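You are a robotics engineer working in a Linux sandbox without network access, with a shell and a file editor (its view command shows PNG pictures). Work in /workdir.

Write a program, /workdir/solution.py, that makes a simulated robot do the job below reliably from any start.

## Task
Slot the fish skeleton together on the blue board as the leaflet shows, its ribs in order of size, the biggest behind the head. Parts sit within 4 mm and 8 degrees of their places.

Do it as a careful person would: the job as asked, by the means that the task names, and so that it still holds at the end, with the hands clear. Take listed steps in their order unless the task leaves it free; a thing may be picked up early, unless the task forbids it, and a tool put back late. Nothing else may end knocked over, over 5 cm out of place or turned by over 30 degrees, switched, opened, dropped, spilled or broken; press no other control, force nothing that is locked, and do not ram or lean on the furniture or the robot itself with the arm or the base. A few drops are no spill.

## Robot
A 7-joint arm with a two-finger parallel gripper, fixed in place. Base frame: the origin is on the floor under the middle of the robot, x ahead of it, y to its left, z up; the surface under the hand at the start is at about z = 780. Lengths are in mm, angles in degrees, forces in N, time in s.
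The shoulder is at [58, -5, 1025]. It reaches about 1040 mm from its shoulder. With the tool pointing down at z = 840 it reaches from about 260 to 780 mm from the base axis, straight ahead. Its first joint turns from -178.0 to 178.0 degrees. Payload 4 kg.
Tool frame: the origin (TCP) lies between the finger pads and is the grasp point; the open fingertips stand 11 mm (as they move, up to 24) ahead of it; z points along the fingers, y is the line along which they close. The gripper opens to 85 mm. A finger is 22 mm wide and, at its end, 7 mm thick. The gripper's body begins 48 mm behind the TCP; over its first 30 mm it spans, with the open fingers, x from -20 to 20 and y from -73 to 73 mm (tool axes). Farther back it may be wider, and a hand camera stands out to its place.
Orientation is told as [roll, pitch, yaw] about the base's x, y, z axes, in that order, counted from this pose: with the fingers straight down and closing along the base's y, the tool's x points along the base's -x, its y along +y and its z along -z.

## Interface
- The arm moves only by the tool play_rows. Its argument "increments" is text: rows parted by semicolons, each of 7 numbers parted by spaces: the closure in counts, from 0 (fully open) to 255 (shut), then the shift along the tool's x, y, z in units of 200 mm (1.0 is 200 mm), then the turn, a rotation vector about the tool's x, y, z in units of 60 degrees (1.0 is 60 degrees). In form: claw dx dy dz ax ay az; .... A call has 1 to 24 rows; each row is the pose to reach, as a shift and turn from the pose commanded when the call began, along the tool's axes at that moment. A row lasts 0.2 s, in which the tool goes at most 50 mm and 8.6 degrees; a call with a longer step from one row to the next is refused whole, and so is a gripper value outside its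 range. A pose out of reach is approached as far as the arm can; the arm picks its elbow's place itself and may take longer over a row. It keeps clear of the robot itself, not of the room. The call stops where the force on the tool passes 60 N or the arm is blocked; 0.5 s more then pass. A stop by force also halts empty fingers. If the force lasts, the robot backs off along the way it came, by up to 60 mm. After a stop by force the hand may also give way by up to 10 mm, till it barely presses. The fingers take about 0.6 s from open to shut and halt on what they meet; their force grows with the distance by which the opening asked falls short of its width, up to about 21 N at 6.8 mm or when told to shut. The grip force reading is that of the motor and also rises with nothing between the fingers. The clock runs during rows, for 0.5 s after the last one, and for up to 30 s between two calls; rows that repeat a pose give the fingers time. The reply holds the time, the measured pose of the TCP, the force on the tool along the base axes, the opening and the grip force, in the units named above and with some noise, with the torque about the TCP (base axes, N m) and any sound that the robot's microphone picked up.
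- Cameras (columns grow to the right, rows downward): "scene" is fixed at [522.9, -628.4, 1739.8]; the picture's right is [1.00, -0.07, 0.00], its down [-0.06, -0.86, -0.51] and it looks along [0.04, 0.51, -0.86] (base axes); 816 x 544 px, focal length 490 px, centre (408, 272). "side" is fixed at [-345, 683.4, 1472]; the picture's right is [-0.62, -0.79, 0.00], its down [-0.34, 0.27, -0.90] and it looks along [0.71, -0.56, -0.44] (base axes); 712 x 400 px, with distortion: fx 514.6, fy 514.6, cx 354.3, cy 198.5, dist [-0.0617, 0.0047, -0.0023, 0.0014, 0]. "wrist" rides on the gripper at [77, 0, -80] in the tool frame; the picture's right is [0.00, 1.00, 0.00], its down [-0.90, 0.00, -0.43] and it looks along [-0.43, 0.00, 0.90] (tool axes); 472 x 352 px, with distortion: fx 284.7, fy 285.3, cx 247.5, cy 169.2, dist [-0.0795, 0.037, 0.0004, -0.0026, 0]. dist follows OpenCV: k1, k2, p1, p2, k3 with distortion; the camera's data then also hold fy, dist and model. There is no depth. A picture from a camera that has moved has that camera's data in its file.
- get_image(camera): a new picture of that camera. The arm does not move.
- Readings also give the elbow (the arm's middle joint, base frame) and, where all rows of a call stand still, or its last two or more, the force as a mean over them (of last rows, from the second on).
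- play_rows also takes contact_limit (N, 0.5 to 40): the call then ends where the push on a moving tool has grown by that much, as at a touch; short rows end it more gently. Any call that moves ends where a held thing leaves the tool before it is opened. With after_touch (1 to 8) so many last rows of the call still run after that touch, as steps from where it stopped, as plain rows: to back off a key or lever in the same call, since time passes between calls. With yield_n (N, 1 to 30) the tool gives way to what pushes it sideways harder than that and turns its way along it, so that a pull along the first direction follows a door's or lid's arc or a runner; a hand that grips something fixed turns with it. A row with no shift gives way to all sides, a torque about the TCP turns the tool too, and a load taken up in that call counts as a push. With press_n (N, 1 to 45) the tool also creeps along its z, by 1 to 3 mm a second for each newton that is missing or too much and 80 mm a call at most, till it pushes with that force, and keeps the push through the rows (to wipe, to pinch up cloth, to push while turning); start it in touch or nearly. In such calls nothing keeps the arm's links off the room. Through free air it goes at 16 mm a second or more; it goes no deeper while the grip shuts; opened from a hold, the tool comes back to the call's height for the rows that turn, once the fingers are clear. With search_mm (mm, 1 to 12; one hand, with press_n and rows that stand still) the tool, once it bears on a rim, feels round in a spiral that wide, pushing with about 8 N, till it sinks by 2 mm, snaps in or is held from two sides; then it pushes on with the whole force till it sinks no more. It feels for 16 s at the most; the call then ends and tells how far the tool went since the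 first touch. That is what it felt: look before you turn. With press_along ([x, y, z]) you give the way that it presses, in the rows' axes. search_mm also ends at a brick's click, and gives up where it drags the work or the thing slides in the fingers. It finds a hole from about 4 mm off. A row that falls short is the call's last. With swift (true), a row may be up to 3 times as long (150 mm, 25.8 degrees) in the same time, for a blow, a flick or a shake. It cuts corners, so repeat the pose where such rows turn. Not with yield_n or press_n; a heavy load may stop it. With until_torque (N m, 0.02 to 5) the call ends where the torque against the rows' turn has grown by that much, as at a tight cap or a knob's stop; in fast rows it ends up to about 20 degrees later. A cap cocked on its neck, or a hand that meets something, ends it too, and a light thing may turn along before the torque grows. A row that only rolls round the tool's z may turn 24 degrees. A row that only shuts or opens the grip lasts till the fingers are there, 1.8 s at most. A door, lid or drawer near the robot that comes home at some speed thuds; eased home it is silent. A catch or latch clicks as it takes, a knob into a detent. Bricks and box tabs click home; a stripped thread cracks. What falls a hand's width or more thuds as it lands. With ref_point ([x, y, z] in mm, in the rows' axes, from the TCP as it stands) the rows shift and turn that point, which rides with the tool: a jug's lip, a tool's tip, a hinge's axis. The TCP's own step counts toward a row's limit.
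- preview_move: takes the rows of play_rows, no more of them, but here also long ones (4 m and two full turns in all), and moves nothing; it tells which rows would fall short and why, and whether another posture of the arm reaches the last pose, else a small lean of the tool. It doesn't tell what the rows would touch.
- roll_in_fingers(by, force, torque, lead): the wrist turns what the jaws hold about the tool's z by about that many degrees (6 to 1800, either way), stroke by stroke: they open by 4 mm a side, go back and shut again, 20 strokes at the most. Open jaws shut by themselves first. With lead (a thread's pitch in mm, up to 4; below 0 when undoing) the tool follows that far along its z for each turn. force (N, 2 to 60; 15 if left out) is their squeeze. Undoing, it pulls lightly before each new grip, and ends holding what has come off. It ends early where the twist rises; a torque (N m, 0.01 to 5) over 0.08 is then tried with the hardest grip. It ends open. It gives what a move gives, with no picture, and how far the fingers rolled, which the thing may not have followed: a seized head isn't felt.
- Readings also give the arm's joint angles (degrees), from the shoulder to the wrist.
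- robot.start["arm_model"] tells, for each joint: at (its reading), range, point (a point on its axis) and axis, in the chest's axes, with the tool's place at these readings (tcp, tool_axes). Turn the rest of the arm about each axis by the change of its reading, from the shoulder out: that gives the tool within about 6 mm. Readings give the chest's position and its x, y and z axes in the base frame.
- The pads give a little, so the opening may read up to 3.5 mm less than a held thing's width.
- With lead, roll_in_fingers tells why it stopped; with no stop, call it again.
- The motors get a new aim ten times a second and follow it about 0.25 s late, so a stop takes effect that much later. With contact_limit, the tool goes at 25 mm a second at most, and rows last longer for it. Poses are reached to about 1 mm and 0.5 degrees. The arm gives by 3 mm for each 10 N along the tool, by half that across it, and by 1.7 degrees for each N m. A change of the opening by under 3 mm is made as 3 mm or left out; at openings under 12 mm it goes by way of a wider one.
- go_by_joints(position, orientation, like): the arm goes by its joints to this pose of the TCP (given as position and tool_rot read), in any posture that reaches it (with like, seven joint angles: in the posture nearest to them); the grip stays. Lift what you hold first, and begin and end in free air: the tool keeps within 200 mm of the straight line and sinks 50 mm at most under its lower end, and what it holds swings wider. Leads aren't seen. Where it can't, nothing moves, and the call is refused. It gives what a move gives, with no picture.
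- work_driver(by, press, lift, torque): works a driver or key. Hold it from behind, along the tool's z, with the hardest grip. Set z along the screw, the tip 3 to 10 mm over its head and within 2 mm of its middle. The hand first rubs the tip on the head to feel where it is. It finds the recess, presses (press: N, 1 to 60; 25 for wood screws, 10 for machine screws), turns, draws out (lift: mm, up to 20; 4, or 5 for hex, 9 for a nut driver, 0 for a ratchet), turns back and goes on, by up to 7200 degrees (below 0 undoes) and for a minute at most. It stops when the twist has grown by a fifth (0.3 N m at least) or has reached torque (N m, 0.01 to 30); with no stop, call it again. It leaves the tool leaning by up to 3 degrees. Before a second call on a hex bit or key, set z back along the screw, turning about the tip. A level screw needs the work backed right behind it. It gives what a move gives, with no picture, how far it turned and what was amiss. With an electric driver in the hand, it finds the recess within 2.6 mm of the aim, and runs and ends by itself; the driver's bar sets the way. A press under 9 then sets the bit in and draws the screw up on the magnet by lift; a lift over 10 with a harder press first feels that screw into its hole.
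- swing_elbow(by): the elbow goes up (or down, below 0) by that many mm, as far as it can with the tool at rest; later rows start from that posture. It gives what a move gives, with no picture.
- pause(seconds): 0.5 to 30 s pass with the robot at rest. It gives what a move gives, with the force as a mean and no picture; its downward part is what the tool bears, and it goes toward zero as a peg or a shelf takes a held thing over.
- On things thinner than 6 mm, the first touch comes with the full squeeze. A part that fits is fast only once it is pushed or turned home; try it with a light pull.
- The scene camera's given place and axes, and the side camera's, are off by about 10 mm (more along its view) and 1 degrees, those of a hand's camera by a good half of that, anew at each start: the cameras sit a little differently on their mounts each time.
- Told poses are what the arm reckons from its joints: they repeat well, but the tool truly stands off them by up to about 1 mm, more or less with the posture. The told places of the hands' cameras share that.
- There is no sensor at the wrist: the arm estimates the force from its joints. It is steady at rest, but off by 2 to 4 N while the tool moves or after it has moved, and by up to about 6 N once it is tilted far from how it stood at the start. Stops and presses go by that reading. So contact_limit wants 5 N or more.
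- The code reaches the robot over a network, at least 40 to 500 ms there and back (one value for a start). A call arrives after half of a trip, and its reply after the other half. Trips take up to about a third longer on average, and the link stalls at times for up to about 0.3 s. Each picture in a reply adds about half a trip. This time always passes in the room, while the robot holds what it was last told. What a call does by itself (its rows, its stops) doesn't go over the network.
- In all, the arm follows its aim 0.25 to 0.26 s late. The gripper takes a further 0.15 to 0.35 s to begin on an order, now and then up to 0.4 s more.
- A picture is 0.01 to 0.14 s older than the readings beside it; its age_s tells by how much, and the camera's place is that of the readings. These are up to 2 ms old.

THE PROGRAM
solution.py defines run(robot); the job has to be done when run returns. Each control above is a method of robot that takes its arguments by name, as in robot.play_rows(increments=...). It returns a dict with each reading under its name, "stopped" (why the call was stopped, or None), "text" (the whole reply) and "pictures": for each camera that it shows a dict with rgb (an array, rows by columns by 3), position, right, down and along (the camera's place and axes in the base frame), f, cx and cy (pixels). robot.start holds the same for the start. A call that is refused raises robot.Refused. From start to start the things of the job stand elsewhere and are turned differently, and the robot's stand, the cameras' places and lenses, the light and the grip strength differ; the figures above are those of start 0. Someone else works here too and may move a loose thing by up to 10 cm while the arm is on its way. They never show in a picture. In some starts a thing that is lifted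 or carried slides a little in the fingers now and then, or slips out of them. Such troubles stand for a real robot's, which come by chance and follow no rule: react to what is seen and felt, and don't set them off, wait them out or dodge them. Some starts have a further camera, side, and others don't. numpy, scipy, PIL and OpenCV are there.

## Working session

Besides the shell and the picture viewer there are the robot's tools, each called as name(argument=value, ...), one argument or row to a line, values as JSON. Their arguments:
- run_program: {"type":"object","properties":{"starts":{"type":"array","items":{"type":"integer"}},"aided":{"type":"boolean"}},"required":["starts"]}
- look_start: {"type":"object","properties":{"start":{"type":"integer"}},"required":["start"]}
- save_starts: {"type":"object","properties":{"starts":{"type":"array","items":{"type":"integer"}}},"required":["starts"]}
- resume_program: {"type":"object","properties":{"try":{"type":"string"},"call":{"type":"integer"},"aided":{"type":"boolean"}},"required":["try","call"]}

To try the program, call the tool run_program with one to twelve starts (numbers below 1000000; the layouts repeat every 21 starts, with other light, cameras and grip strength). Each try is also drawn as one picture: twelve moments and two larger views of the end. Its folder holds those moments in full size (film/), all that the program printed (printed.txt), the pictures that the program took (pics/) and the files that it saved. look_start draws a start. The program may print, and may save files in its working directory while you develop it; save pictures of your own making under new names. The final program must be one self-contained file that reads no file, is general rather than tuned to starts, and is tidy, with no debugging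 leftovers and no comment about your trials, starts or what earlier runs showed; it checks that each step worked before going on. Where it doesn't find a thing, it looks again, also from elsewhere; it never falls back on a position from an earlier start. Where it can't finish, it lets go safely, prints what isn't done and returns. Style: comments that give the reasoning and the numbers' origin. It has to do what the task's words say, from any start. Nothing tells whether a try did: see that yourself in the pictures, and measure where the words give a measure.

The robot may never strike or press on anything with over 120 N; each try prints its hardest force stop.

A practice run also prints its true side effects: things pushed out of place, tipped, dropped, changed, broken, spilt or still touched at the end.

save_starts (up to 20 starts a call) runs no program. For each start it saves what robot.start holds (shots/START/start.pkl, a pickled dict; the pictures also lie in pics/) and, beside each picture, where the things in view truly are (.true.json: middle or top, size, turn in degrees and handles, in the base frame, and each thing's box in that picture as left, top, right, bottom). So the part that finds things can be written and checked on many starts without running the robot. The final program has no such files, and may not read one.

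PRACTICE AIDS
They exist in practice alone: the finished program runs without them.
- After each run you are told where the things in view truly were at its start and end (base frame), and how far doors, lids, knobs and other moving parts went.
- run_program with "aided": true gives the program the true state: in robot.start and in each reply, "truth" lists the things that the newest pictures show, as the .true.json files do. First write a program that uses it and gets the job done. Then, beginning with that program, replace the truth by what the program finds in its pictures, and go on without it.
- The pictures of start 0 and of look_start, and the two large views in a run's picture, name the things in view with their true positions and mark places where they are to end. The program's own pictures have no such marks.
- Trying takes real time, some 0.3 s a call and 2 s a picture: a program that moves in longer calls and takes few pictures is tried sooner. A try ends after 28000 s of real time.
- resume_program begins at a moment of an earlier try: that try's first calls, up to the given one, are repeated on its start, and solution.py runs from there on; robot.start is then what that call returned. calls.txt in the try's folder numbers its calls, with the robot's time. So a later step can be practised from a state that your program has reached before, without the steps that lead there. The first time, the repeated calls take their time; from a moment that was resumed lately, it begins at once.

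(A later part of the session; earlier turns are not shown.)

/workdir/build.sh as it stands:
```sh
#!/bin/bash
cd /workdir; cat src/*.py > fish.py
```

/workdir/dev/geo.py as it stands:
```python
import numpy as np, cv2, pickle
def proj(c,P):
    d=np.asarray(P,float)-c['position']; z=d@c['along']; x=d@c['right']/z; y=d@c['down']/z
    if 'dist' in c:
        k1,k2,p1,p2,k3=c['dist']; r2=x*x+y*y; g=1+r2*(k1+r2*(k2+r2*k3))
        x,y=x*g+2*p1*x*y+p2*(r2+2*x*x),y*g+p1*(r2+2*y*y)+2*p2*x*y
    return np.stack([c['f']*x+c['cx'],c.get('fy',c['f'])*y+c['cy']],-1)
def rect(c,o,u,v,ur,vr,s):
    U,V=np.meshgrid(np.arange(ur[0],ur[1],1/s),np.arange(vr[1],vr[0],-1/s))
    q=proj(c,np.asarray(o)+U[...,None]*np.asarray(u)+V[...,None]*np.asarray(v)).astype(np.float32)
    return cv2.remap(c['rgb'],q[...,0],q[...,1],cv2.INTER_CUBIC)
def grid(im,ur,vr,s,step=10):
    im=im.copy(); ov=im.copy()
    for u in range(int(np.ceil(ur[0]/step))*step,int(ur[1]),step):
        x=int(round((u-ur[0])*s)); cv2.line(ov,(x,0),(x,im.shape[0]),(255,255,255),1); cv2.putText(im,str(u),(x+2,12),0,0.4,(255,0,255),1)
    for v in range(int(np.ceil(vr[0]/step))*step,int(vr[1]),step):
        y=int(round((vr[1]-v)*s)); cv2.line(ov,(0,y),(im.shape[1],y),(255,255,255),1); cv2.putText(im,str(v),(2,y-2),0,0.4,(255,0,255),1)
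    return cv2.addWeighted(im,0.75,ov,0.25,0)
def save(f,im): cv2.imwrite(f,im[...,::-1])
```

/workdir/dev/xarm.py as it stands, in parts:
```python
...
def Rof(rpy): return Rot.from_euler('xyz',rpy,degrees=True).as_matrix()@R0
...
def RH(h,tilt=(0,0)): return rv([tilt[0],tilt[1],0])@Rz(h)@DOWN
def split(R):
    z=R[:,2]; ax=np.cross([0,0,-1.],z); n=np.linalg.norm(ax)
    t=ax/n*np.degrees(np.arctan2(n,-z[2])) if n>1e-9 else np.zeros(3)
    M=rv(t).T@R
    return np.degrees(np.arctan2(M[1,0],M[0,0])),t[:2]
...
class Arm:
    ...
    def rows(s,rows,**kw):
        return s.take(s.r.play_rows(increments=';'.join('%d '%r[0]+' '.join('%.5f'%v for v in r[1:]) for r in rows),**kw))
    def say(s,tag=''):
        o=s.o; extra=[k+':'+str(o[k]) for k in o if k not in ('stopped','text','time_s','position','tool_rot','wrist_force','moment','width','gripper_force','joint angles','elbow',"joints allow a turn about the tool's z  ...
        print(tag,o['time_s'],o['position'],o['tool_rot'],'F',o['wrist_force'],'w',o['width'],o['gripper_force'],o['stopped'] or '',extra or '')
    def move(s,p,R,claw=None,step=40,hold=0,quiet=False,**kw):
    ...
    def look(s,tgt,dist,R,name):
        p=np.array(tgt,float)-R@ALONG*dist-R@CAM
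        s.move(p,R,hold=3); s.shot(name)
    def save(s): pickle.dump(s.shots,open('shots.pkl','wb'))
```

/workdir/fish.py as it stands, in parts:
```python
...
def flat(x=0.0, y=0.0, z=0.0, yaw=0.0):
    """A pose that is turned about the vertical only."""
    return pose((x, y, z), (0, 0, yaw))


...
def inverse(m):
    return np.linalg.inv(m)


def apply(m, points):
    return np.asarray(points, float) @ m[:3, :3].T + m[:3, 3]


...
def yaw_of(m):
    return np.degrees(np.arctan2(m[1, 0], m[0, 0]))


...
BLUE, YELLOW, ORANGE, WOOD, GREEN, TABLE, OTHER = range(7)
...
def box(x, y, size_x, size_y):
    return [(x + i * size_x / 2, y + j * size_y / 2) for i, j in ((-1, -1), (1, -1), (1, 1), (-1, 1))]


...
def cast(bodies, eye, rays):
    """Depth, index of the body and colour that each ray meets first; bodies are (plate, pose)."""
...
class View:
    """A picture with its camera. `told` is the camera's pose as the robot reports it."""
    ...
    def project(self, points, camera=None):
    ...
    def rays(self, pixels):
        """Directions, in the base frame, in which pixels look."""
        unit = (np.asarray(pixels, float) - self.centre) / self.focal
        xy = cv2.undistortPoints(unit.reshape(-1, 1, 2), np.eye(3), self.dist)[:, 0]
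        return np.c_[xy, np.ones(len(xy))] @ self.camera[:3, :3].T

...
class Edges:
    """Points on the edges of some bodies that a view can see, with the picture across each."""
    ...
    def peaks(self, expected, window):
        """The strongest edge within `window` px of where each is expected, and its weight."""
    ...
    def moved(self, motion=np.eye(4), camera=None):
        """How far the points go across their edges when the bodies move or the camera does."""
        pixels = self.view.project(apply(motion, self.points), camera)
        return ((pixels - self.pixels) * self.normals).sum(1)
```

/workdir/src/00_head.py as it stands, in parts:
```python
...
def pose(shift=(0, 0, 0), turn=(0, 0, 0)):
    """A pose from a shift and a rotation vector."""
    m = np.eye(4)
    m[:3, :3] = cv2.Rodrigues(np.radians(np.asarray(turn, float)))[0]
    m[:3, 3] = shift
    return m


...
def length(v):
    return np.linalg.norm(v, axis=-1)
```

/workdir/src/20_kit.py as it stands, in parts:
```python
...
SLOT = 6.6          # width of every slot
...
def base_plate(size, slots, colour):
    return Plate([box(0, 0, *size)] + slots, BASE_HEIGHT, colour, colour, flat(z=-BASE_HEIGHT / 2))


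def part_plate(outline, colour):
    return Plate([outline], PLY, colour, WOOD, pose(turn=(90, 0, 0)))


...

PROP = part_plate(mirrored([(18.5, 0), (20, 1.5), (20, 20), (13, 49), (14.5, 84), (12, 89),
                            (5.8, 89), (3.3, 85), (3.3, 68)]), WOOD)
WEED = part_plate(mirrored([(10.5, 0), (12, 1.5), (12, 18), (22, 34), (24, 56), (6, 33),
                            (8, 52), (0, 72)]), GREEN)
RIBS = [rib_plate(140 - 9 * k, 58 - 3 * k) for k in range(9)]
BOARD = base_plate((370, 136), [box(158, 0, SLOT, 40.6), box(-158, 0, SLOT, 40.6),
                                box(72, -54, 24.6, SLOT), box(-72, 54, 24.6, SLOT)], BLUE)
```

```bash
cd /workdir; sed -i 's/box(158, 0, SLOT, 40.6), box(-158, 0, SLOT, 40.6)/box(158, 0, SLOT, 41), box(-158, 0, SLOT, 41)/; s/box(72, -54, 24.6, SLOT), box(-72, 54, 24.6, SLOT)/box(75, -52, 25, SLOT), box(-75, 52, 25, SLOT)/' src/20_kit.py; ./build.sh
cat > dev/m1.py <<'E'
import sys; sys.path.insert(0,'/workdir'); sys.path.insert(0,'/workdir/dev')
from fish import *
import pickle, geo, json, glob, collections
np.set_printoptions(precision=2,suppress=True,linewidth=200)
acc=collections.defaultdict(list)
for s in range(21):
    T={}
    for f in glob.glob(f'shots/{s}/pics/*.true.json'):
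        for t in json.load(open(f))['things']: T[(t['name'],tuple(t['centre']))]=t
    for b in [t for t in T.values() if t['name']=='slotted block']:
        m=inverse(flat(*b['centre'],b['yaw'])); ps=[(t,apply(m,t['centre'])) for t in T.values() if t['name'] in('fish rib','forked prop','plywood seaweed')]
        ps=[(t,p) for t,p in ps if abs(p[0])<100 and abs(p[1])<85]
        for t,p in ps: acc[(len(ps),t['size'][2])].append(p[:2])
for k in sorted(acc): print(k,len(acc[k]),np.mean(acc[k],0))
M,_,_=pickle.load(open('dev/cal3.pkl','rb'))
S=dict(pickle.load(open('runs/006_start3/shots.pkl','rb')))
OUT=base_plate((200,170),[],WOOD)
for n,sl in (('held_fish rib68',[(u,-32,6.6,45) for u in (-76,-38,0,38,76)]),('held_forked prop89',[(-45,50,6.6,41)]),('held_plywood seaweed72',[(40,50,25,6.6)])):
    v=View(S[n]['pictures']['wrist'],M); B=flat(615,269,798,-103)
    for win in (3,2,1.5):
        e=Edges(v,[(OUT,B)],reach=win); o,w=e.peaks(np.zeros(len(e.points)),win)
        mo=lambda y:B@flat(y[0],y[1],0,y[2])@inverse(B)
        y=least_squares(lambda y:(e.moved(mo(y))-o)*np.sqrt(w),np.zeros(3),loss='cauchy',f_scale=win/4).x; B=mo(y)@B
    print(n,B[:2,3],yaw_of(B))
    for cx,cy,sx,sy in sl:
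        vals=[]
        for ax,(c0,s0,c1,s1) in enumerate(((cx,sx,cy,sy),(cy,sy,cx,sx))):
            t=np.arange(-s0/2-6,s0/2+6,0.05); u=np.linspace(-0.25,0.25,9)*s1
            P=np.zeros((len(t),len(u),3)); P[...,ax]=c0+t[:,None]; P[...,1-ax]=c1+u
            q=v.project(apply(B,P)); pr=map_coordinates(v.rgb.sum(2).astype(float),[q[...,1],q[...,0]],order=3).mean(1)
            g=np.gradient(gaussian_filter1d(pr,4)); lo,hi=t[g.argmin()],t[g.argmax()]
            vals+=[c0+(lo+hi)/2,hi-lo]
        print('  ',np.array(vals))
E
python3 dev/m1.py
cat > solution.py <<'E'
import sys; sys.path.insert(0,'/workdir/dev')
from xarm import *
def run(robot):
    a=Arm(robot)
    B=np.array([632.,-50,798])
    a.move([560,-50,1050],RH(0),quiet=True)
    P=B+[0,0,80]
    a.move(P,RH(0),claw=255,hold=2)
    print('hold still'); 
    for k in range(2): a.rows([[255,0,0,0,0,0,0]]*2); a.say()
    print('corrections')
    rng=np.random.default_rng(0)
    for k in range(4):
        P=B+[0,0,80]+rng.uniform(-30,30,3)
        for j in range(4): a.move(P,RH(0),hold=(0,0,2,2)[j],quiet=True); print(j,np.round(a.p-P,1),a.o['tool_rot'],a.o['wrist_force'],end=' | ')
        print()
    print('small steps')
    for ax in range(3):
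        for d in (0.2,0.2,0.2,-0.2,-0.2,-0.2,0.5,0.5,-0.5,-0.5):
            p=a.p.copy(); r=[0,0,0]; r[ax]=d/200; a.rows([[255,*r,0,0,0]]); print(np.round(a.R.T@(a.p-p),1),end=' ')
        print()
    print('descents')
    for step in (1,2.5,5,10):
        for k in range(2):
            a.move(B+[0,0,70],RH(0),quiet=True); a.move(B+[0,0,70],RH(0),quiet=True); p=a.p.copy(); n=int(20/step)
            a.rows([[255,0,0,(i+1)*step/200,0,0,0] for i in range(n)]); print(step,np.round(a.p-p,1),a.o['tool_rot'],a.o['wrist_force'])
    print('touch')
    for lim in (5,8,12):
      for step in (1,4):
        a.move(B+[0,0,36],RH(0),quiet=True); a.move(B+[0,0,36],RH(0),quiet=True)
        a.rows([[255,0,0,(i+1)*step/200,0,0,0] for i in range(int(20/step))],contact_limit=lim); print(lim,step,a.o['position'],a.o['wrist_force'],bool(a.o['stopped']))
    print('plain press')
    a.move(B+[0,0,27],RH(0),quiet=True)
    for k in range(12):
        a.rows([[255,0,0,0.7/200,0,0,0]]*3); print(a.p[2],a.o['mean force'][2],end=' | ')
    print()
    a.move(B+[0,0,30],RH(0),quiet=True)
    for f in (3,6):
        a.rows([[255,0,0,0,0,0,0]]*10,press_n=f); a.say('press')
    a.move(B+[0,0,100],RH(0),quiet=True)
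    a.move(B+[0,0,250],RH(0),quiet=True,claw=0)
    c=np.array([811,29,838.])
    for y,h in ((130,-60),(0,-90),(-130,-120)):
        a.look(c+[y*0.1,y,0],200,RH(h,(0,-25)),'bb')
    for p in ([590,-380,820],[625,-390,820]):
        a.look(p,230,RH(-16),'B'); a.look(p,230,RH(-76),'B'); a.look(p,230,RH(44),'B')
    a.save()
E
```

```text
(6, 72.0) 6 [40.01 49.77]
(6, 77.0) 6 [-19.   -31.99]
(6, 89.0) 6 [-44.87  50.03]
(6, 104.0) 6 [ 56.79 -32.14]
(6, 122.0) 6 [-57.11 -31.81]
(6, 131.0) 6 [ 18.78 -31.78]
(7, 68.0) 13 [ -0.11 -32.04]
(7, 72.0) 13 [40.01 50.06]
(7, 86.0) 13 [ 75.88 -32.12]
(7, 89.0) 13 [-45.08  49.85]
(7, 95.0) 13 [-76.04 -32.07]
(7, 113.0) 13 [ 38.1  -32.04]
(7, 140.0) 13 [-38.01 -32.03]
held_fish rib68 [615.31 269.14] -103.46308285381231
   [-76.2    6.6  -32.42  47.55]
   [-38.2    6.7  -32.25  47.5 ]
   [  0.08   6.75 -32.32  47.85]
   [ 38.15   6.7  -32.3   48.  ]
   [ 76.18   6.65 -32.3   47.6 ]
held_forked prop89 [615.1  269.29] -103.57757240114462
   [-45.07   6.65  50.08  40.65]
held_plywood seaweed72 [614.66 269.35] -103.6321768860131
   [39.93 24.85 49.98  5.95]
```

run_program(
  starts=[3],
)

```text
start 3: the program ran to its end; ended at 167 s after 129 calls; force stops 0; side effects: none; picture: runs/008_start3/film.png
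truly, at the start (base frame, mm): fish backbone middle [811.0, 29.0, 838.0], turned -96.0 degrees; fish rib middle [602.0, 350.0, 833.0], turned -103.0 degrees; fish rib middle [593.0, 313.0, 855.0], turned -103.0 degrees; fish rib middle [584.0, 276.0, 819.0], turned -103.0 degrees; fish rib middle [575.0, 239.0, 842.0], turned -103.0 degrees; fish rib middle [567.0, 202.0, 828.0], turned -103.0 degrees; forked prop middle [675.0, 301.0, 829.0], turned -103.0 degrees; plywood seaweed middle [655.0, 218.0, 821.0], turned -103.0 degrees; fish rib middle [599.0, -324.0, 846.0], turned -106.0 degrees; fish rib middle [589.0, -360.0, 823.0], turned -106.0 degrees; fish rib middle [578.0, -397.0, 851.0], turned -106.0 degrees; fish rib middle [568.0, -433.0, 837.0], turned -106.0 degrees; forked prop middle [675.0, -357.0, 829.0], turned -106.0 degrees; plywood seaweed middle [652.0, -439.0, 821.0], turned -106.0 degrees; slotted block middle [615.0, 269.0, 789.0], turned -103.0 degrees; blue display board middle [632.0, -50.0, 789.0], turned -90.0 degrees
truly, at the end (base frame, mm): fish backbone middle [811.0, 29.0, 838.0], turned -96.0 degrees; fish rib middle [602.0, 350.0, 833.0], turned -103.0 degrees; fish rib middle [593.0, 313.0, 855.0], turned -103.0 degrees; fish rib middle [584.0, 276.0, 819.0], turned -103.0 degrees; fish rib middle [575.0, 239.0, 842.0], turned -103.0 degrees; fish rib middle [567.0, 202.0, 828.0], turned -103.0 degrees; forked prop middle [675.0, 301.0, 829.0], turned -103.0 degrees; plywood seaweed middle [655.0, 218.0, 821.0], turned -103.0 degrees; fish rib middle [599.0, -324.0, 846.0], turned -106.0 degrees; fish rib middle [589.0, -360.0, 823.0], turned -106.0 degrees; fish rib middle [578.0, -397.0, 851.0], turned -106.0 degrees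; fish rib middle [568.0, -433.0, 837.0], turned -106.0 degrees; forked prop middle [675.0, -357.0, 829.0], turned -106.0 degrees; plywood seaweed middle [652.0, -439.0, 821.0], turned -106.0 degrees; slotted block middle [614.0, -387.0, 789.0], turned -106.0 degrees; blue display board middle [632.0, -50.0, 789.0], turned -90.0 degrees
5, 1.0, 1.5]
2.5 [ -0.2  -0.7 -20.9] [0.1, 0.0, 179.9] [0.4, 1.5, -0.2]
5 [ -0.1  -0.8 -20. ] [0.3, -0.1, 179.8] [0.5, 0.4, 1.6]
5 [  0.1  -0.1 -20.8] [-0.2, 0.0, 179.8] [0.5, -0.3, 1.0]
10 [  0.6   0.3 -20.8] [-0.2, -0.2, -179.9] [-0.4, 0.0, 0.5]
10 [  0.3  -0.4 -19.3] [0.3, 0.0, 179.6] [1.2, 0.3, 1.2]
touch
5 1 [632.5, -49.5, 821.8] [-0.1, 0.3, 2.3] True
5 4 [631.9, -49.7, 821.6] [0.0, -0.3, 2.6] True
8 1 [632.2, -49.8, 821.7] [0.3, -0.2, 1.2] True
8 4 [632.5, -50.0, 821.9] [0.7, -0.3, 1.8] True
12 1 [632.2, -50.4, 821.7] [-0.2, 0.1, 1.5] True
12 4 [632.5, -50.4, 821.8] [-0.4, 0.9, 1.6] True
plain press
823.4 1.14 | 823.5 1.29 | 822.5 1.67 | 821.8 2.09 | 821.7 3.87 | 821.7 6.27 | 821.7 7.91 | 821.7 7.84 | 821.7 9.44 | 821.7 11.03 | 821.7 11.0 | 821.7 12.59 | 
press 129.3 [631.3, -50.2, 821.6] [0.1, 0.0, -179.9] F [-0.1, 0.9, 3.3] w 0.0 29.6  ['mean force:[-0.13, 0.84, 2.87]']
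press 131.9 [631.3, -50.2, 821.6] [0.1, 0.0, -179.9] F [-0.9, 0.9, 5.9] w 0.0 28.8  ['mean force:[-0.91, 0.85, 5.73]']
move [785.6 151.1 931. ] 138.3 [786.1, 151.8, 932.0] [-22.2, 11.9, 117.6] F [0.2, -0.5, -0.9] w 85.3 0.0  ['mean force:[0.12, -0.31, -0.47]']
move [768.5  19.9 929.1] 140.6 [768.3, 19.5, 929.7] [-24.8, 0.2, 89.9] F [0.1, 0.5, 0.2] w 85.3 0.0  ['mean force:[0.02, 0.59, 0.16]']
move [ 751.4 -108.9  927.2] 142.9 [751.5, -108.7, 927.3] [-22.2, -12.2, 62.6] F [1.8, -0.3, -0.8] w 85.3 0.0  ['mean force:[1.88, -0.37, -0.76]']
move [ 611.2 -386.1  947.6] 147.4 [610.5, -385.9, 946.6] [0.1, 0.0, 164.0] F [-0.4, 1.0, 0.6] w 85.3 0.1  ['mean force:[-0.3, 1.12, 0.23]']
move [ 595.3 -401.4  947.6] 150.5 [595.4, -401.0, 948.1] [-0.1, 0.0, 104.1] F [0.9, 0.3, 1.3] w 85.3 0.1  ['mean force:[0.78, 0.38, 1.14]']
move [ 605.8 -364.7  947.6] 155.4 [605.9, -365.0, 947.8] [-0.1, 0.1, -136.4] F [0.3, -0.8, 0.9] w 85.3 0.1  ['mean force:[-0.01, -0.88, 0.71]']
move [ 646.2 -396.1  947.6] 157.9 [639.2, -389.9, 946.3] [0.1, 0.0, 173.3] F [-0.7, 2.0, -0.3] w 85.3 0.1  ['out of reach, approached as far as the arm can:row 8 (row 8: joint 4 at its end (1 is at the shoulder); short by 4.0 mm and 2.0 degrees)']
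move [ 630.3 -411.4  947.6] 161.8 [629.2, -409.7, 948.2] [-0.3, 0.7, 107.7] F [0.2, 0.7, -1.0] w 85.3 0.0  ['out of reach, approached as far as the arm can:row 10 (row 10: joint 4 at its end (1 is at the shoulder); short by 3.0 mm and 3.0 degrees)']
move [ 640.8 -374.7  947.6] 166.6 [640.6, -374.6, 947.4] [-0.1, 0.4, -136.1] F [0.3, -1.5, -0.3] w 85.3 0.0  ['mean force:[0.33, -1.56, -0.19]']
```

```bash
cd /workdir; cut -c1-330 runs/008_start3/printed.txt | head -42
```

```text
move [632. -50. 878.] 8.4 [632.2, -49.7, 877.5] [0.1, 0.2, -179.9] F [-1.0, -0.4, -0.8] w 0.0 31.7  ['mean force:[-0.66, -0.5, -0.66]']
hold still
 9.4 [632.2, -49.7, 877.8] [0.1, 0.3, -179.9] F [-1.0, -0.4, -0.8] w 0.0 31.1  ['mean force:[-0.96, -0.43, -0.77]']
 10.4 [632.2, -49.7, 877.7] [0.1, 0.2, -179.9] F [-1.0, -0.4, -0.9] w 0.0 31.3  ['mean force:[-0.97, -0.42, -0.76]']
corrections
0 [-0.1  0.6  0.7] [-0.2, -0.3, -179.9] [-1.2, 0.7, 0.4] | 1 [-0.2 -0.7 -0.5] [0.1, 0.3, -179.9] [-1.2, 0.9, 0.0] | 2 [-0.5  0.3  0.2] [0.1, 0.3, -179.9] [-1.2, 0.5, 0.0] | 3 [ 0.8 -0.3  0.1] [-0.1, -0.4, 179.6] [-1.7, 0.3, 0.7] | 
0 [-1.4  0.2 -0.2] [0.1, 0.0, -179.6] [-0.2, 0.3, -0.9] | 1 [ 0.8 -0.4 -0.5] [0.1, -0.1, 179.9] [-0.9, 1.1, -0.7] | 2 [0.4 0.5 0.5] [0.1, -0.1, 179.9] [-0.9, 0.4, -1.4] | 3 [-0.7  0.  -0.5] [-0.1, 0.4, 179.9] [-1.1, 1.0, -1.5] | 
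0 [ 0.6 -0.2 -0.3] [-0.4, -0.3, 179.8] [-1.2, 1.8, 1.4] | 1 [-0.5  0.   0.7] [0.1, 0.0, -179.6] [-0.9, 1.4, 1.2] | 2 [ 0.2  0.4 -0.5] [0.1, 0.0, 179.8] [-1.0, 1.4, 1.9] | 3 [ 0.2  0.3 -0.4] [0.1, 0.0, 179.9] [-1.1, 1.5, 1.9] | 
0 [ 0.2 -0.2 -0.2] [0.1, 0.1, -179.6] [-1.5, 0.7, 1.5] | 1 [ 0.2 -0.5  1.1] [-0.4, 0.0, 179.8] [-0.7, 0.8, 0.6] | 2 [-0.2  0.4  0.1] [0.1, 0.2, 179.8] [-0.3, 0.0, 0.5] | 3 [-0.7 -0.5 -0.7] [0.3, -0.3, -179.7] [-1.0, -0.1, 0.6] | 
small steps
[ 0.1  0.  -0.3] [ 0.6 -0.2 -0. ] [-0.   0.2 -0.4] [ 0.  -0.   0.1] [0. 0. 0.] [0. 0. 0.] [0. 0. 0.] [ 1.  -0.5  0.1] [-1.2  0.6  0.3] [ 0.1 -0.1 -0.1] 
[-0.   0.1  0.1] [ 0.  -0.1 -0. ] [-0.   0.1  0. ] [0. 0. 0.] [0. 0. 0.] [ 0.  -0.1 -0. ] [-0.   0.1  0. ] [-0.7  1.3 -0.1] [ 1.1 -1.3 -0.4] [-0.2  0.1  0.3] 
[-0.   0.  -0.2] [0. 0. 0.] [-0.3 -0.3  1.1] [ 0.1  0.  -0.1] [ 0.2 -0.1 -1.1] [-0.1 -0.   0.1] [0.  0.1 1.3] [0. 0. 0.] [-0.   0.  -0.1] [-0.1  0.2 -1.2] 
descents
1 [  0.3  -0.1 -20. ] [0.1, 0.1, 179.9] [2.1, 1.0, 2.2]
1 [ -0.6   0.3 -20.3] [0.3, -0.3, -179.6] [2.4, 1.3, 2.0]
2.5 [  0.6  -0.2 -19.3] [0.1, 0.2, 179.9] [1.5, 1.0, 1.5]
2.5 [ -0.2  -0.7 -20.9] [0.1, 0.0, 179.9] [0.4, 1.5, -0.2]
5 [ -0.1  -0.8 -20. ] [0.3, -0.1, 179.8] [0.5, 0.4, 1.6]
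5 [  0.1  -0.1 -20.8] [-0.2, 0.0, 179.8] [0.5, -0.3, 1.0]
10 [  0.6   0.3 -20.8] [-0.2, -0.2, -179.9] [-0.4, 0.0, 0.5]
10 [  0.3  -0.4 -19.3] [0.3, 0.0, 179.6] [1.2, 0.3, 1.2]
touch
5 1 [632.5, -49.5, 821.8] [-0.1, 0.3, 2.3] True
5 4 [631.9, -49.7, 821.6] [0.0, -0.3, 2.6] True
8 1 [632.2, -49.8, 821.7] [0.3, -0.2, 1.2] True
8 4 [632.5, -50.0, 821.9] [0.7, -0.3, 1.8] True
12 1 [632.2, -50.4, 821.7] [-0.2, 0.1, 1.5] True
12 4 [632.5, -50.4, 821.8] [-0.4, 0.9, 1.6] True
plain press
823.4 1.14 | 823.5 1.29 | 822.5 1.67 | 821.8 2.09 | 821.7 3.87 | 821.7 6.27 | 821.7 7.91 | 821.7 7.84 | 821.7 9.44 | 821.7 11.03 | 821.7 11.0 | 821.7 12.59 | 
press 129.3 [631.3, -50.2, 821.6] [0.1, 0.0, -179.9] F [-0.1, 0.9, 3.3] w 0.0 29.6  ['mean force:[-0.13, 0.84, 2.87]']
press 131.9 [631.3, -50.2, 821.6] [0.1, 0.0, -179.9] F [-0.9, 0.9, 5.9] w 0.0 28.8  ['mean force:[-0.91, 0.85, 5.73]']
move [785.6 151.1 931. ] 138.3 [786.1, 151.8, 932.0] [-22.2, 11.9, 117.6] F [0.2, -0.5, -0.9] w 85.3 0.0  ['mean force:[0.12, -0.31, -0.47]']
move [768.5  19.9 929.1] 140.6 [768.3, 19.5, 929.7] [-24.8, 0.2, 89.9] F [0.1, 0.5, 0.2] w 85.3 0.0  ['mean force:[0.02, 0.59, 0.16]']
move [ 751.4 -108.9  927.2] 142.9 [751.5, -108.7, 927.3] [-22.2, -12.2, 62.6] F [1.8, -0.3, -0.8] w 85.3 0.0  ['mean force:[1.88, -0.37, -0.76]']
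move [ 611.2 -386.1  947.6] 147.4 [610.5, -385.9, 946.6] [0.1, 0.0, 164.0] F [-0.4, 1.0, 0.6] w 85.3 0.1  ['mean force:[-0.3, 1.12, 0.23]']
move [ 595.3 -401.4  947.6] 150.5 [595.4, -401.0, 948.1] [-0.1, 0.0, 104.1] F [0.9, 0.3, 1.3] w 85.3 0.1  ['mean force:[0.78, 0.38, 1.14]']
move [ 605.8 -364.7  947.6] 155.4 [605.9, -365.0, 947.8] [-0.1, 0.1, -136.4] F [0.3, -0.8, 0.9] w 85.3 0.1  ['mean force:[-0.01, -0.88, 0.71]']
move [ 646.2 -396.1  947.6] 157.9 [639.2, -389.9, 946.3] [0.1, 0.0, 173.3] F [-0.7, 2.0, -0.3] w 85.3 0.1  ['out of reach, approached as far as the arm can:row 8 (row 8: joint 4 at its end (1 is at the shoulder); short by 4.0 mm and 2.0 degrees)']
move [ 630.3 -411.4  947.6] 161.8 [629.2, -409.7, 948.2] [-0.3, 0.7, 107.7] F [0.2, 0.7, -1.0] w 85.3 0.0  ['out of reach, approached as far as the arm can:row 10 (row 10: joint 4 at its end (1 is at the shoulder); short by 3.0 mm and 3.0 degrees)']
move [ 640.8 -374.7  947.6] 166.6 [640.6, -374.6, 947.4] [-0.1, 0.4, -136.1] F [0.3, -1.5, -0.3] w 85.3 0.0  ['mean force:[0.33, -1.56, -0.19]']
```

```bash
cd /workdir; cat >> src/20_kit.py <<'E'
NOTCH_X = 158.0                             # the backbone's notches and the board's end slots
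RIB_X = -106.0 + 27.0 * np.arange(9)        # the backbone's slots, from the head back
SPINE_Z = 52.0                              # the backbone's middle line over its foot


def spine_plate():
    half = SLOT / 2
    top = [(x + dx, z) for x in RIB_X[::-1] for dx, z in (
        (half + 1.5, 14), (half, 11.5), (half, 0), (-half, 0), (-half, 11.5), (-half - 1.5, 14))]
    head = [(-118, 14), (-120, 30), (-128, 54), (-150, 50), (-174, 38.5), (-190, 24.5),
            (-202.5, 5), (-184.5, -3), (-201.5, -12.5), (-190, -28), (-176, -39), (-163, -45.2),
            (-NOTCH_X - half, -42.5), (-NOTCH_X - half, -26), (-NOTCH_X + half, -26),
            (-NOTCH_X + half, -47.5), (-153.2, -50), (-140, -52), (-127.5, -52), (-120, -31),
            (-118, -14)]
    tail = [(124, -14), (153.2, -34.8), (NOTCH_X - half, -32.5), (NOTCH_X - half, -26),
            (NOTCH_X + half, -26), (NOTCH_X + half, -37.5), (162.8, -40), (182, -52), (194.6, -52),
            (176.5, 0), (194.6, 52), (182, 52), (124, 14)]
    return part_plate([(x, z + SPINE_Z) for x, z in top + head + tail], YELLOW)


SPINE = spine_plate()
STRIP = base_plate((410, 50), [box(0, 0, 390, SLOT)], WOOD)


def block_plate(count):
    ribs = [box(38 * (k - (count - 1) / 2), -32, SLOT, 47.6) for k in range(count)]
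    return base_plate((200, 170), ribs + [box(-45, 50, SLOT, 41), box(40, 50, 25, SLOT)], WOOD)

E
./build.sh
cat > dev/ov.py <<'E'
from fish import *
def overlay(view,bodies,sc=3,others=(),col=(255,0,255)):
    im=cv2.resize(view.rgb,None,fx=sc,fy=sc,interpolation=cv2.INTER_CUBIC)
    e=Edges(view,bodies,others)
    for p in e.pixels: cv2.circle(im,tuple(np.round(((p+0.5)*sc-0.5)*16).astype(int)),12,col,-1,cv2.LINE_AA,4)
    return im
def quick(v,bodies,B,others=(),wins=(4,3,2,1.5)):
    for win in wins:
        e=Edges(v,[(p,B@m) for p,m in bodies],[(p,B@m) for p,m in others],reach=win); o,w=e.peaks(np.zeros(len(e.points)),win)
        mo=lambda y:B@flat(y[0],y[1],0,y[2])@inverse(B)
        y=least_squares(lambda y:(e.moved(mo(y))-o)*np.sqrt(w),np.zeros(3),loss='cauchy',f_scale=win/4).x; B=mo(y)@B
    return B
def planeview(v,m,ur,vr,s,outline=None):
    side=np.sign(apply(inverse(m),v.camera[:3,3])[1])*3
    U,V=np.meshgrid(np.arange(ur[0],ur[1],1/s),np.arange(vr[1],vr[0],-1/s))
    q=v.project(apply(m,np.dstack([U,U*0+side,V]))).astype(np.float32)
    im=cv2.remap(v.rgb,q[...,0],q[...,1],cv2.INTER_CUBIC)
    if outline is not None:
        cv2.polylines(im,[np.round(np.c_[outline[:,0]-ur[0],vr[1]-outline[:,1]]*s*16).astype(np.int32)],True,(255,0,255),1,cv2.LINE_AA,4)
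    return im
E
cat > dev/m2.py <<'E'
import sys; sys.path.insert(0,'/workdir'); sys.path.insert(0,'/workdir/dev')
from ov import *
import pickle, geo
M,_,_=pickle.load(open('dev/cal3.pkl','rb'))
S=pickle.load(open('runs/008_start3/shots.pkl','rb'))
blk=block_plate(4); sb=lambda x,y,yaw:flat(x,y,-13,yaw)
parts=[(PROP,sb(-45,50,90)),(WEED,sb(40,50,0))]+[(RIBS[k],sb(x,-32,90)) for k,x in ((2,-57),(7,-19),(1,19),(4,57))]
ims=[]
for i,pi in ((4,0),(5,0),(7,0),(6,1),(4,2),(5,5)):
    v=View(S[i][1]['pictures']['wrist'],M)
    B=quick(v,[(blk,np.eye(4))],flat(614,-387,798,-106),parts); print(B[:2,3],yaw_of(B))
    p,m=parts[pi]
    ims.append(geo.grid(planeview(v,B@m,(-30,30),(5,130),5,p.outline),(-30,30),(5,130),5))
geo.save('pics/a.png',np.hstack(ims))
ims=[]
for i,ur in ((0,(-210,-30)),(1,(-90,90)),(2,(30,210))):
    v=View(S[i][1]['pictures']['wrist'],M)
    B=quick(v,[(SPINE,flat(z=-13))],flat(810.5,24.8,798,-96),[(STRIP,np.eye(4))]); print(B[:2,3],yaw_of(B))
    B2=quick(v,[(STRIP,np.eye(4))],flat(810.5,24.8,798,-96),[(SPINE,flat(z=-13))]); print(' strip',B2[:2,3],yaw_of(B2))
    ims.append(planeview(v,B@flat(z=-13),ur,(-5,110),3.4,SPINE.outline))
geo.save('pics/b.png',np.hstack(ims))
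E
python3 dev/m2.py
```

```text
[ 614.71010952 -386.83687594] -105.72995830992183
[ 615.06061636 -386.51039565] -105.70066434979918
[ 614.54351651 -386.72796635] -105.72166904980726
[ 614.9218345  -386.45712961] -105.69128874271208
[ 614.71010952 -386.83687594] -105.72995830992183
[ 615.06061636 -386.51039565] -105.70066434979918
[808.73501296  25.86174091] -96.52191090638851
 strip [808.80486937  25.80729431] -96.42389479497322
[809.36414074  25.70487755] -96.38448049598462
 strip [809.26711308  25.81125309] -96.39534503336336
[809.30881016  26.25638223] -96.26945982048035
 strip [808.85044908  25.30998979] -96.38791970002504
```

View /workdir/pics/a.png

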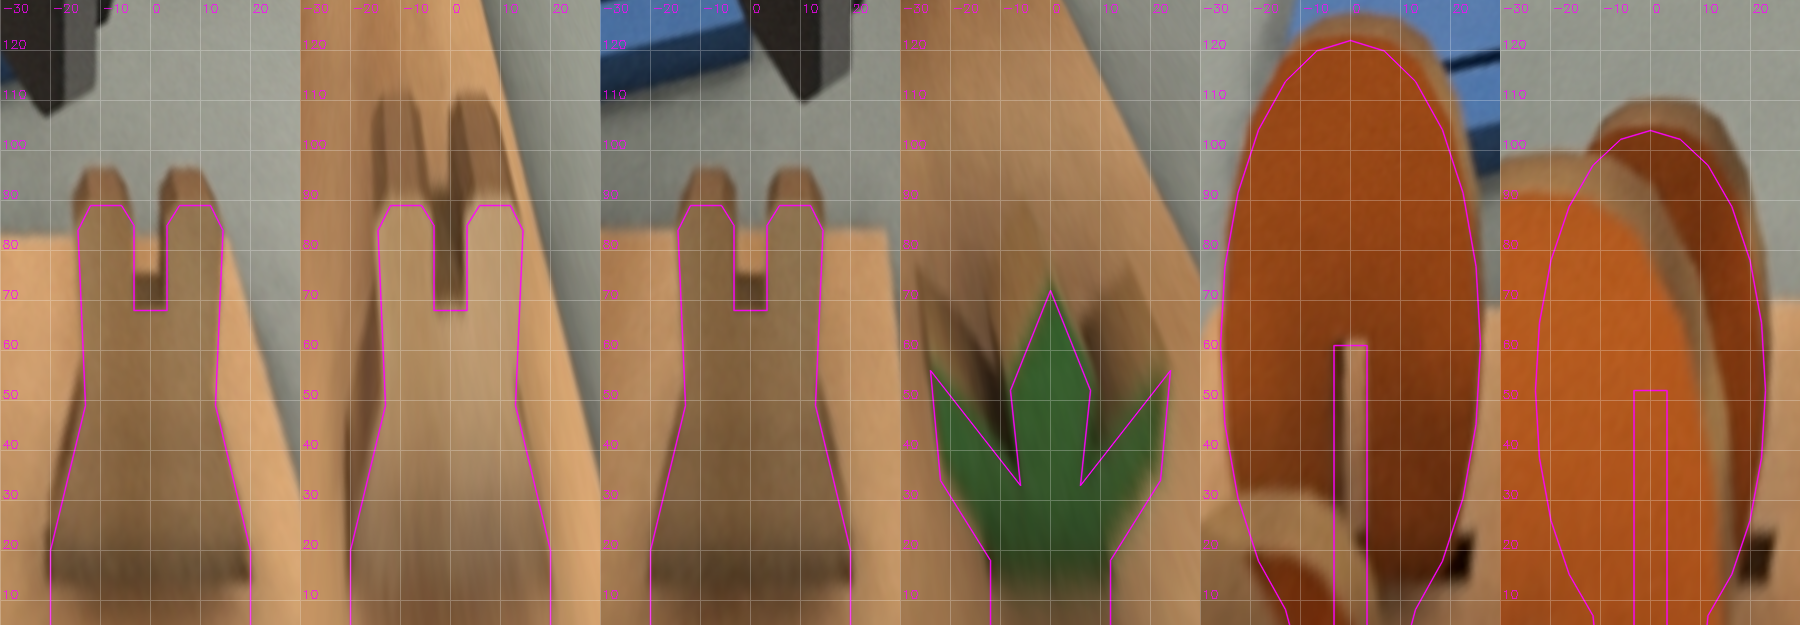

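View /workdir/pics/b.png

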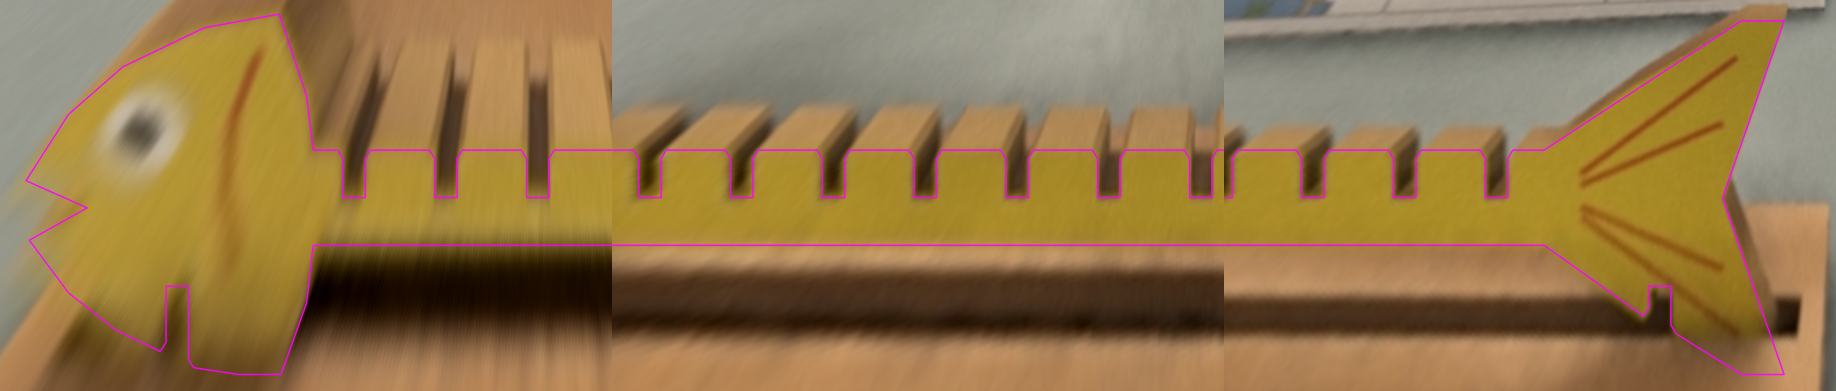

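```bash
cd /workdir; python3 - <<'E'
s=open('src/20_kit.py').read()
s=s.replace("(20, 20), (13, 49), (14.5, 84), (12, 89),\n                            (5.8, 89), (3.3, 85), (3.3, 68)]","(20, 21), (13, 52), (14.3, 84), (11.5, 89),\n                            (5.8, 89), (3.3, 85), (3.3, 68.5)]").replace("(8, 52), (0, 72)","(8, 55), (0, 72)")
open('src/20_kit.py','w').write(s)
E
./build.sh
cat > dev/tw.py <<'E'
from fish import *
import json,glob,pickle
def things(s):
    T={}
    for f in glob.glob(f'/workdir/shots/{s%21}/pics/*.true.json'):
        for t in json.load(open(f))['things']: T[(t['name'],tuple(t['centre']))]=t
    return list(T.values())
def bases(s):
    T=things(s); out={}
    rib={int(t['size'][2]):t for t in T if t['name']=='fish rib'}
    for n,hs in ((5,(95,140,68,113,86)),(4,(122,77,131,104))):
        c=np.mean([rib[h]['centre'] for h in hs],0); yaw=rib[hs[0]]['yaw']
        out[n]=flat(c[0],c[1],798,yaw)@flat(0,32)
    t=[t for t in T if t['name']=='fish backbone'][0]
    out['strip']=flat(*t['centre'][:2],798,t['yaw'])@flat(4)
    b=[t for t in T if t['name']=='blue display board']
    if b: out['board']=flat(*b[0]['centre'][:2],798,b[0]['yaw'])
    return out
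def bodies(s):
    B=bases(s); out=[]
    for n,hs in ((5,(95,140,68,113,86)),(4,(122,77,131,104))):
        out+=[(block_plate(n),B[n]),(PROP,B[n]@flat(-45,50,-13,90)),(WEED,B[n]@flat(40,50,-13))]
        out+=[(RIBS[(140-h)//9],B[n]@flat(38*(k-(n-1)/2),-32,-13,90)) for k,h in enumerate(hs)]
    out+=[(STRIP,B['strip']),(SPINE,B['strip']@flat(z=-13))]
    if 'board' in B: out.append((BOARD,B['board']))
    return out
def start(s): return pickle.load(open(f'/workdir/shots/{s}/start.pkl','rb'))
STARTS=list(range(24))+[31,42,43,52]
E
cat > dev/m3.py <<'E'
import sys; sys.path.insert(0,'/workdir'); sys.path.insert(0,'/workdir/dev')
from tw import *
import geo
np.set_printoptions(precision=2,suppress=True,linewidth=200)
rows=[];ims=[]
for s in STARTS:
    v=View(start(s)['pictures']['wrist']); ims.append(cv2.resize(v.rgb,None,fx=0.5,fy=0.5,interpolation=cv2.INTER_AREA))
    Y,X=np.mgrid[0:220:2,0:472:2]; px=np.c_[X.ravel(),Y.ravel()]
    d,w,c=cast(bodies(s),v.camera[:3,3],v.rays(px)); c=c.reshape(X.shape)
    f=np.log(cv2.GaussianBlur(v.rgb.astype(np.float32),(0,0),1)+6)[0:220:2,0:472:2]
    ch=np.dstack([f[...,0]-f[...,1],f[...,1]-f[...,2],f[...,1]])
    t=np.median(ch[c==TABLE],0); r=[t]
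    for k in (BLUE,YELLOW,ORANGE,WOOD,GREEN):
        m=cv2.erode((c==k).astype(np.uint8),np.ones((3,3)))>0
        r.append(np.median(ch[m],0)-t if m.sum()>10 else np.full(3,np.nan))
    rows.append(r)
rows=np.array(rows)
for k,n in enumerate('table blue yellow orange wood green'.split()): print(n,*np.nanpercentile(rows[:,k],[10,50,90],axis=0))
geo.save('pics/a.png',np.vstack([np.hstack(ims[i:i+7]) for i in range(0,28,7)]))
for s in (0,21,42,10,31,52): print(s,start(s)['pictures']['scene']['position'],start(s)['position'],start(s)['joint angles'])
E
python3 dev/m3.py 2>&1 | grep -v Warn
```

```text
table [-0.08  0.01  4.81] [-0.06  0.06  4.98] [-0.02  0.08  5.04]
blue [-0.36 -0.44 -0.39] [-0.33 -0.43 -0.31] [-0.32 -0.4  -0.28]
yellow [ 0.26  0.9  -0.08] [ 0.26  0.9  -0.08] [ 0.26  0.9  -0.08]
orange [ 0.55  0.5  -0.95] [ 0.68  0.79 -0.65] [ 0.71  0.91 -0.53]
wood [ 0.33  0.31 -0.33] [ 0.34  0.32 -0.25] [ 0.35  0.34 -0.2 ]
green [-0.48  0.61 -0.79] [-0.44  0.67 -0.71] [-0.21  0.7  -0.52]
0 [ 522.9 -628.4 1739.8] [360.3, -285.5, 1106.7] [-25.6, 14.1, 24.5, 79.9, -5.8, 87.2, -130.3]
21 [ 518.3 -735.4 1649.8] [469.4, 187.4, 1046.3] [-0.5, 24.3, -38.4, 81.1, 15.1, 79.8, 142.0]
42 [ 553.  -790.9 1592.6] [447.3, 308.5, 1042.5] [34.1, 26.4, -7.2, 73.0, 3.2, 80.8, 139.0]
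10 [ 855.7 -872.4 1702.1] [311.0, -285.9, 1045.1] [-48.6, 10.5, 0.3, 95.0, 0.0, 74.4, -131.3]
31 [ 503.1  346.1 1495.9] [43.1, -442.0, 1091.9] [-77.6, 18.1, 21.4, 77.2, -6.5, 86.0, -81.5]
52 [-693.2 -480.9 1717.5] [408.9, -257.1, 1103.7] [-14.7, 17.4, 31.4, 77.1, -8.9, 88.0, -134.8]
```

View /workdir/pics/a.png

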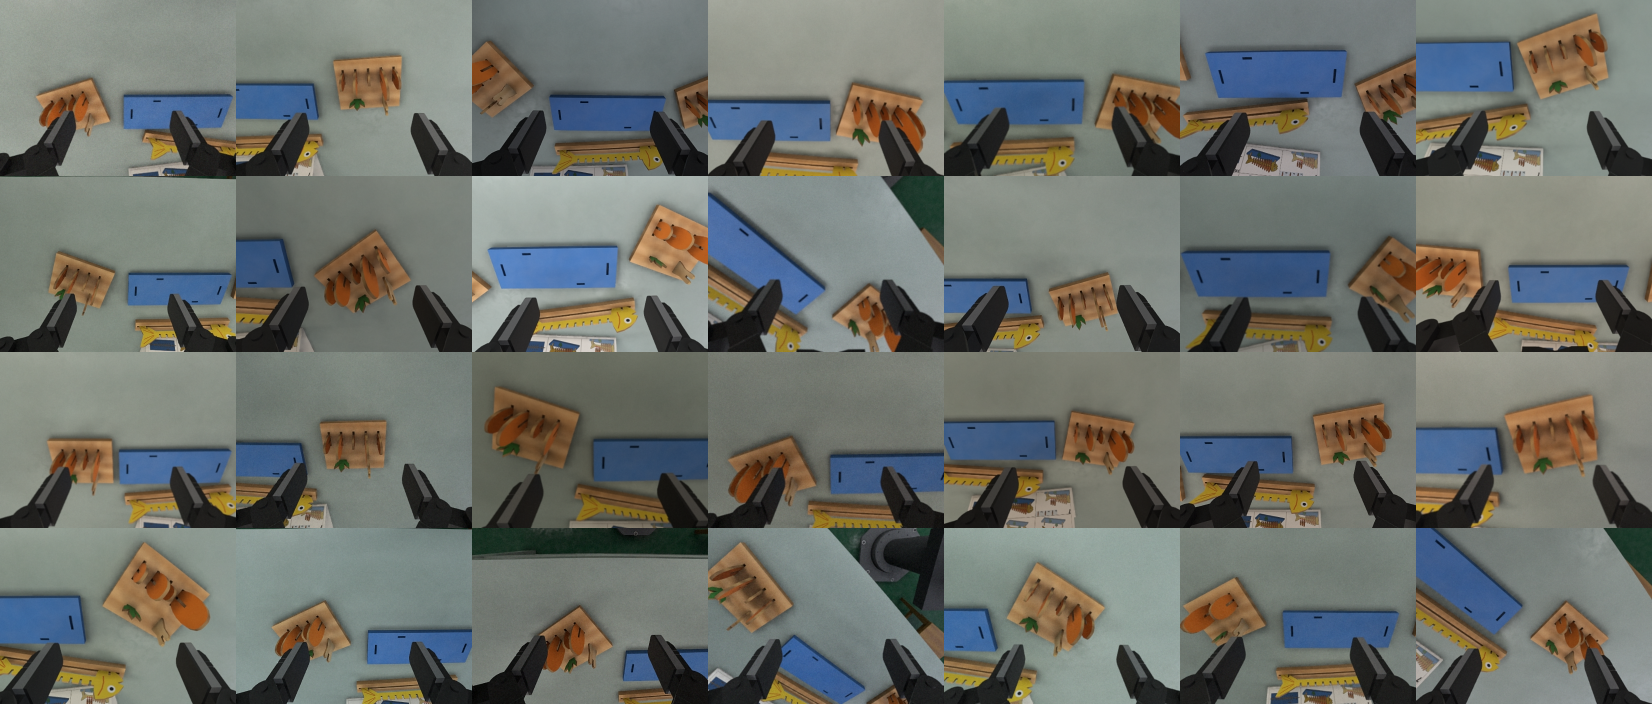

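```bash
cd /workdir; cat > dev/m4.py <<'E'
import sys; sys.path.insert(0,'/workdir'); sys.path.insert(0,'/workdir/dev')
from tw import *
for s in range(21):
    out=[]
    for p,m in bodies(s):
        if p.thick>6: continue
        h=p.high[1]; gz=h-6 if p is PROP else h-12 if p is WEED else 60 if p is SPINE else h+4
        def ok(phi,psi):
            g=m@pose((0,0,13))@pose(turn=(psi,0,0))@pose((0,0,gz-13))@pose(turn=(0,phi,0))
            w=apply(g,[0,0,309.5]); return length(w+[0,0,16]-[60,0,1025])<731
        r=None
        for psi in np.arange(0,16,0.5):
            c=[phi for phi in sorted(range(-20,21,2),key=abs) if ok(phi,psi) or ok(phi,-psi)]
            if c: r=(c[0],psi); break
        p0=min(psi for psi in np.arange(0,30,0.5) if ok(0,psi) or ok(0,-psi))
        if r!=(0,0): out.append('%s phi%d psi%.1f (psi only %.1f)'%({89:'prop',72:'weed',106:'spine'}.get(int(h),'rib%d'%h),*r,p0))
    print(s,'; '.join(out))
E
python3 dev/m4.py
```

```text
0 weed phi-6 psi0.0 (psi only 7.0); rib104 phi-4 psi0.0 (psi only 1.5)
1 weed phi-2 psi0.0 (psi only 1.0); rib104 phi-2 psi0.0 (psi only 0.5); spine phi-6 psi0.0 (psi only 1.0)
2 prop phi-2 psi0.0 (psi only 1.5); spine phi-4 psi10.5 (psi only 11.0)
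3 weed phi-12 psi0.0 (psi only 3.5); spine phi12 psi4.5 (psi only 6.0)
4 weed phi-10 psi0.0 (psi only 5.5)
5 weed phi-6 psi0.0 (psi only 5.0)
6 
7 spine phi2 psi7.0 (psi only 7.5)
8 weed phi-10 psi0.0 (psi only 16.5); rib131 phi-6 psi0.0 (psi only 1.5); rib104 phi-20 psi0.5 (psi only 5.5)
9 weed phi-12 psi0.0 (psi only 25.0); rib131 phi-14 psi0.0 (psi only 3.5); rib104 phi-20 psi3.5 (psi only 7.5)
10 weed phi-10 psi0.0 (psi only 5.5); spine phi0 psi1.5 (psi only 1.5)Traceback (most recent call last):
  File "/workdir/dev/m4.py", line 15, in <module>
    p0=min(psi for psi in np.arange(0,30,0.5) if ok(0,psi) or ok(0,-psi))
ValueError: min() iterable argument is empty
```

```bash
cd /workdir; sed -i 's/p0=min(psi for psi in np.arange(0,30,0.5) if ok(0,psi) or ok(0,-psi))/p0=min([psi for psi in np.arange(0,30,0.5) if ok(0,psi) or ok(0,-psi)]+[99])/; s/for s in range(21)/for s in range(11,21)/' dev/m4.py; python3 dev/m4.py
cat > dev/m5.py <<'E'
import sys; sys.path.insert(0,'/workdir'); sys.path.insert(0,'/workdir/dev')
from ov import *
import pickle, geo
from xarm import Rof
M,_,_=pickle.load(open('dev/cal3.pkl','rb'))
S=dict(pickle.load(open('runs/006_start3/shots.pkl','rb')))
ims=[]
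for n in ('boardc0_0','pre_fish rib140','held_fish rib68'):
    o=S[n]; v=View(o['pictures']['wrist'],M); T=np.eye(4); T[:3,:3]=Rof(o['tool_rot']); T[:3,3]=o['position']
    print(np.round(inverse(T)@v.camera,3)[:3,3],o['width'])
    ur,vr,s=(-75,75),(-50,35),4
    U,V=np.meshgrid(np.arange(ur[0],ur[1],1/s),np.arange(vr[1],vr[0],-1/s))
    q=v.project(apply(T,np.dstack([U*0+11,U,V]))).astype(np.float32)
    im=cv2.remap(v.rgb,q[...,0],q[...,1],cv2.INTER_CUBIC); im=((im/255.)**0.6*255).astype(np.uint8)
    ims.append(geo.grid(im,ur,vr,s))
geo.save('pics/a.png',np.hstack(ims))
E
python3 dev/m5.py
```

```text
11 prop phi-4 psi0.0 (psi only 5.5); prop phi-10 psi0.0 (psi only 99.0); weed phi-18 psi6.0 (psi only 8.5)
12 prop phi-6 psi0.0 (psi only 99.0); weed phi-8 psi3.5 (psi only 4.5)
13 weed phi-10 psi0.0 (psi only 5.0); spine phi0 psi7.5 (psi only 7.5)
14 prop phi-6 psi0.0 (psi only 4.0); weed phi-2 psi0.0 (psi only 0.5)
15 weed phi-12 psi0.0 (psi only 99.0); rib131 phi-20 psi3.5 (psi only 5.5); rib104 phi-14 psi8.5 (psi only 10.0)
16 prop phi-2 psi0.0 (psi only 2.5); spine phi8 psi6.0 (psi only 6.5)
17 weed phi-6 psi0.0 (psi only 7.5); rib104 phi-6 psi0.0 (psi only 2.0)
18 weed phi-10 psi0.0 (psi only 7.0)
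19 prop phi-10 psi0.0 (psi only 99.0); weed phi-20 psi5.5 (psi only 9.5)
20 weed phi-8 psi0.0 (psi only 12.0); rib104 phi-16 psi0.0 (psi only 4.0)
[ 79.515   3.443 -76.721] 85.0
[ 79.437   3.651 -76.953] 24.8
[ 79.294   3.704 -76.317] 6.1
```

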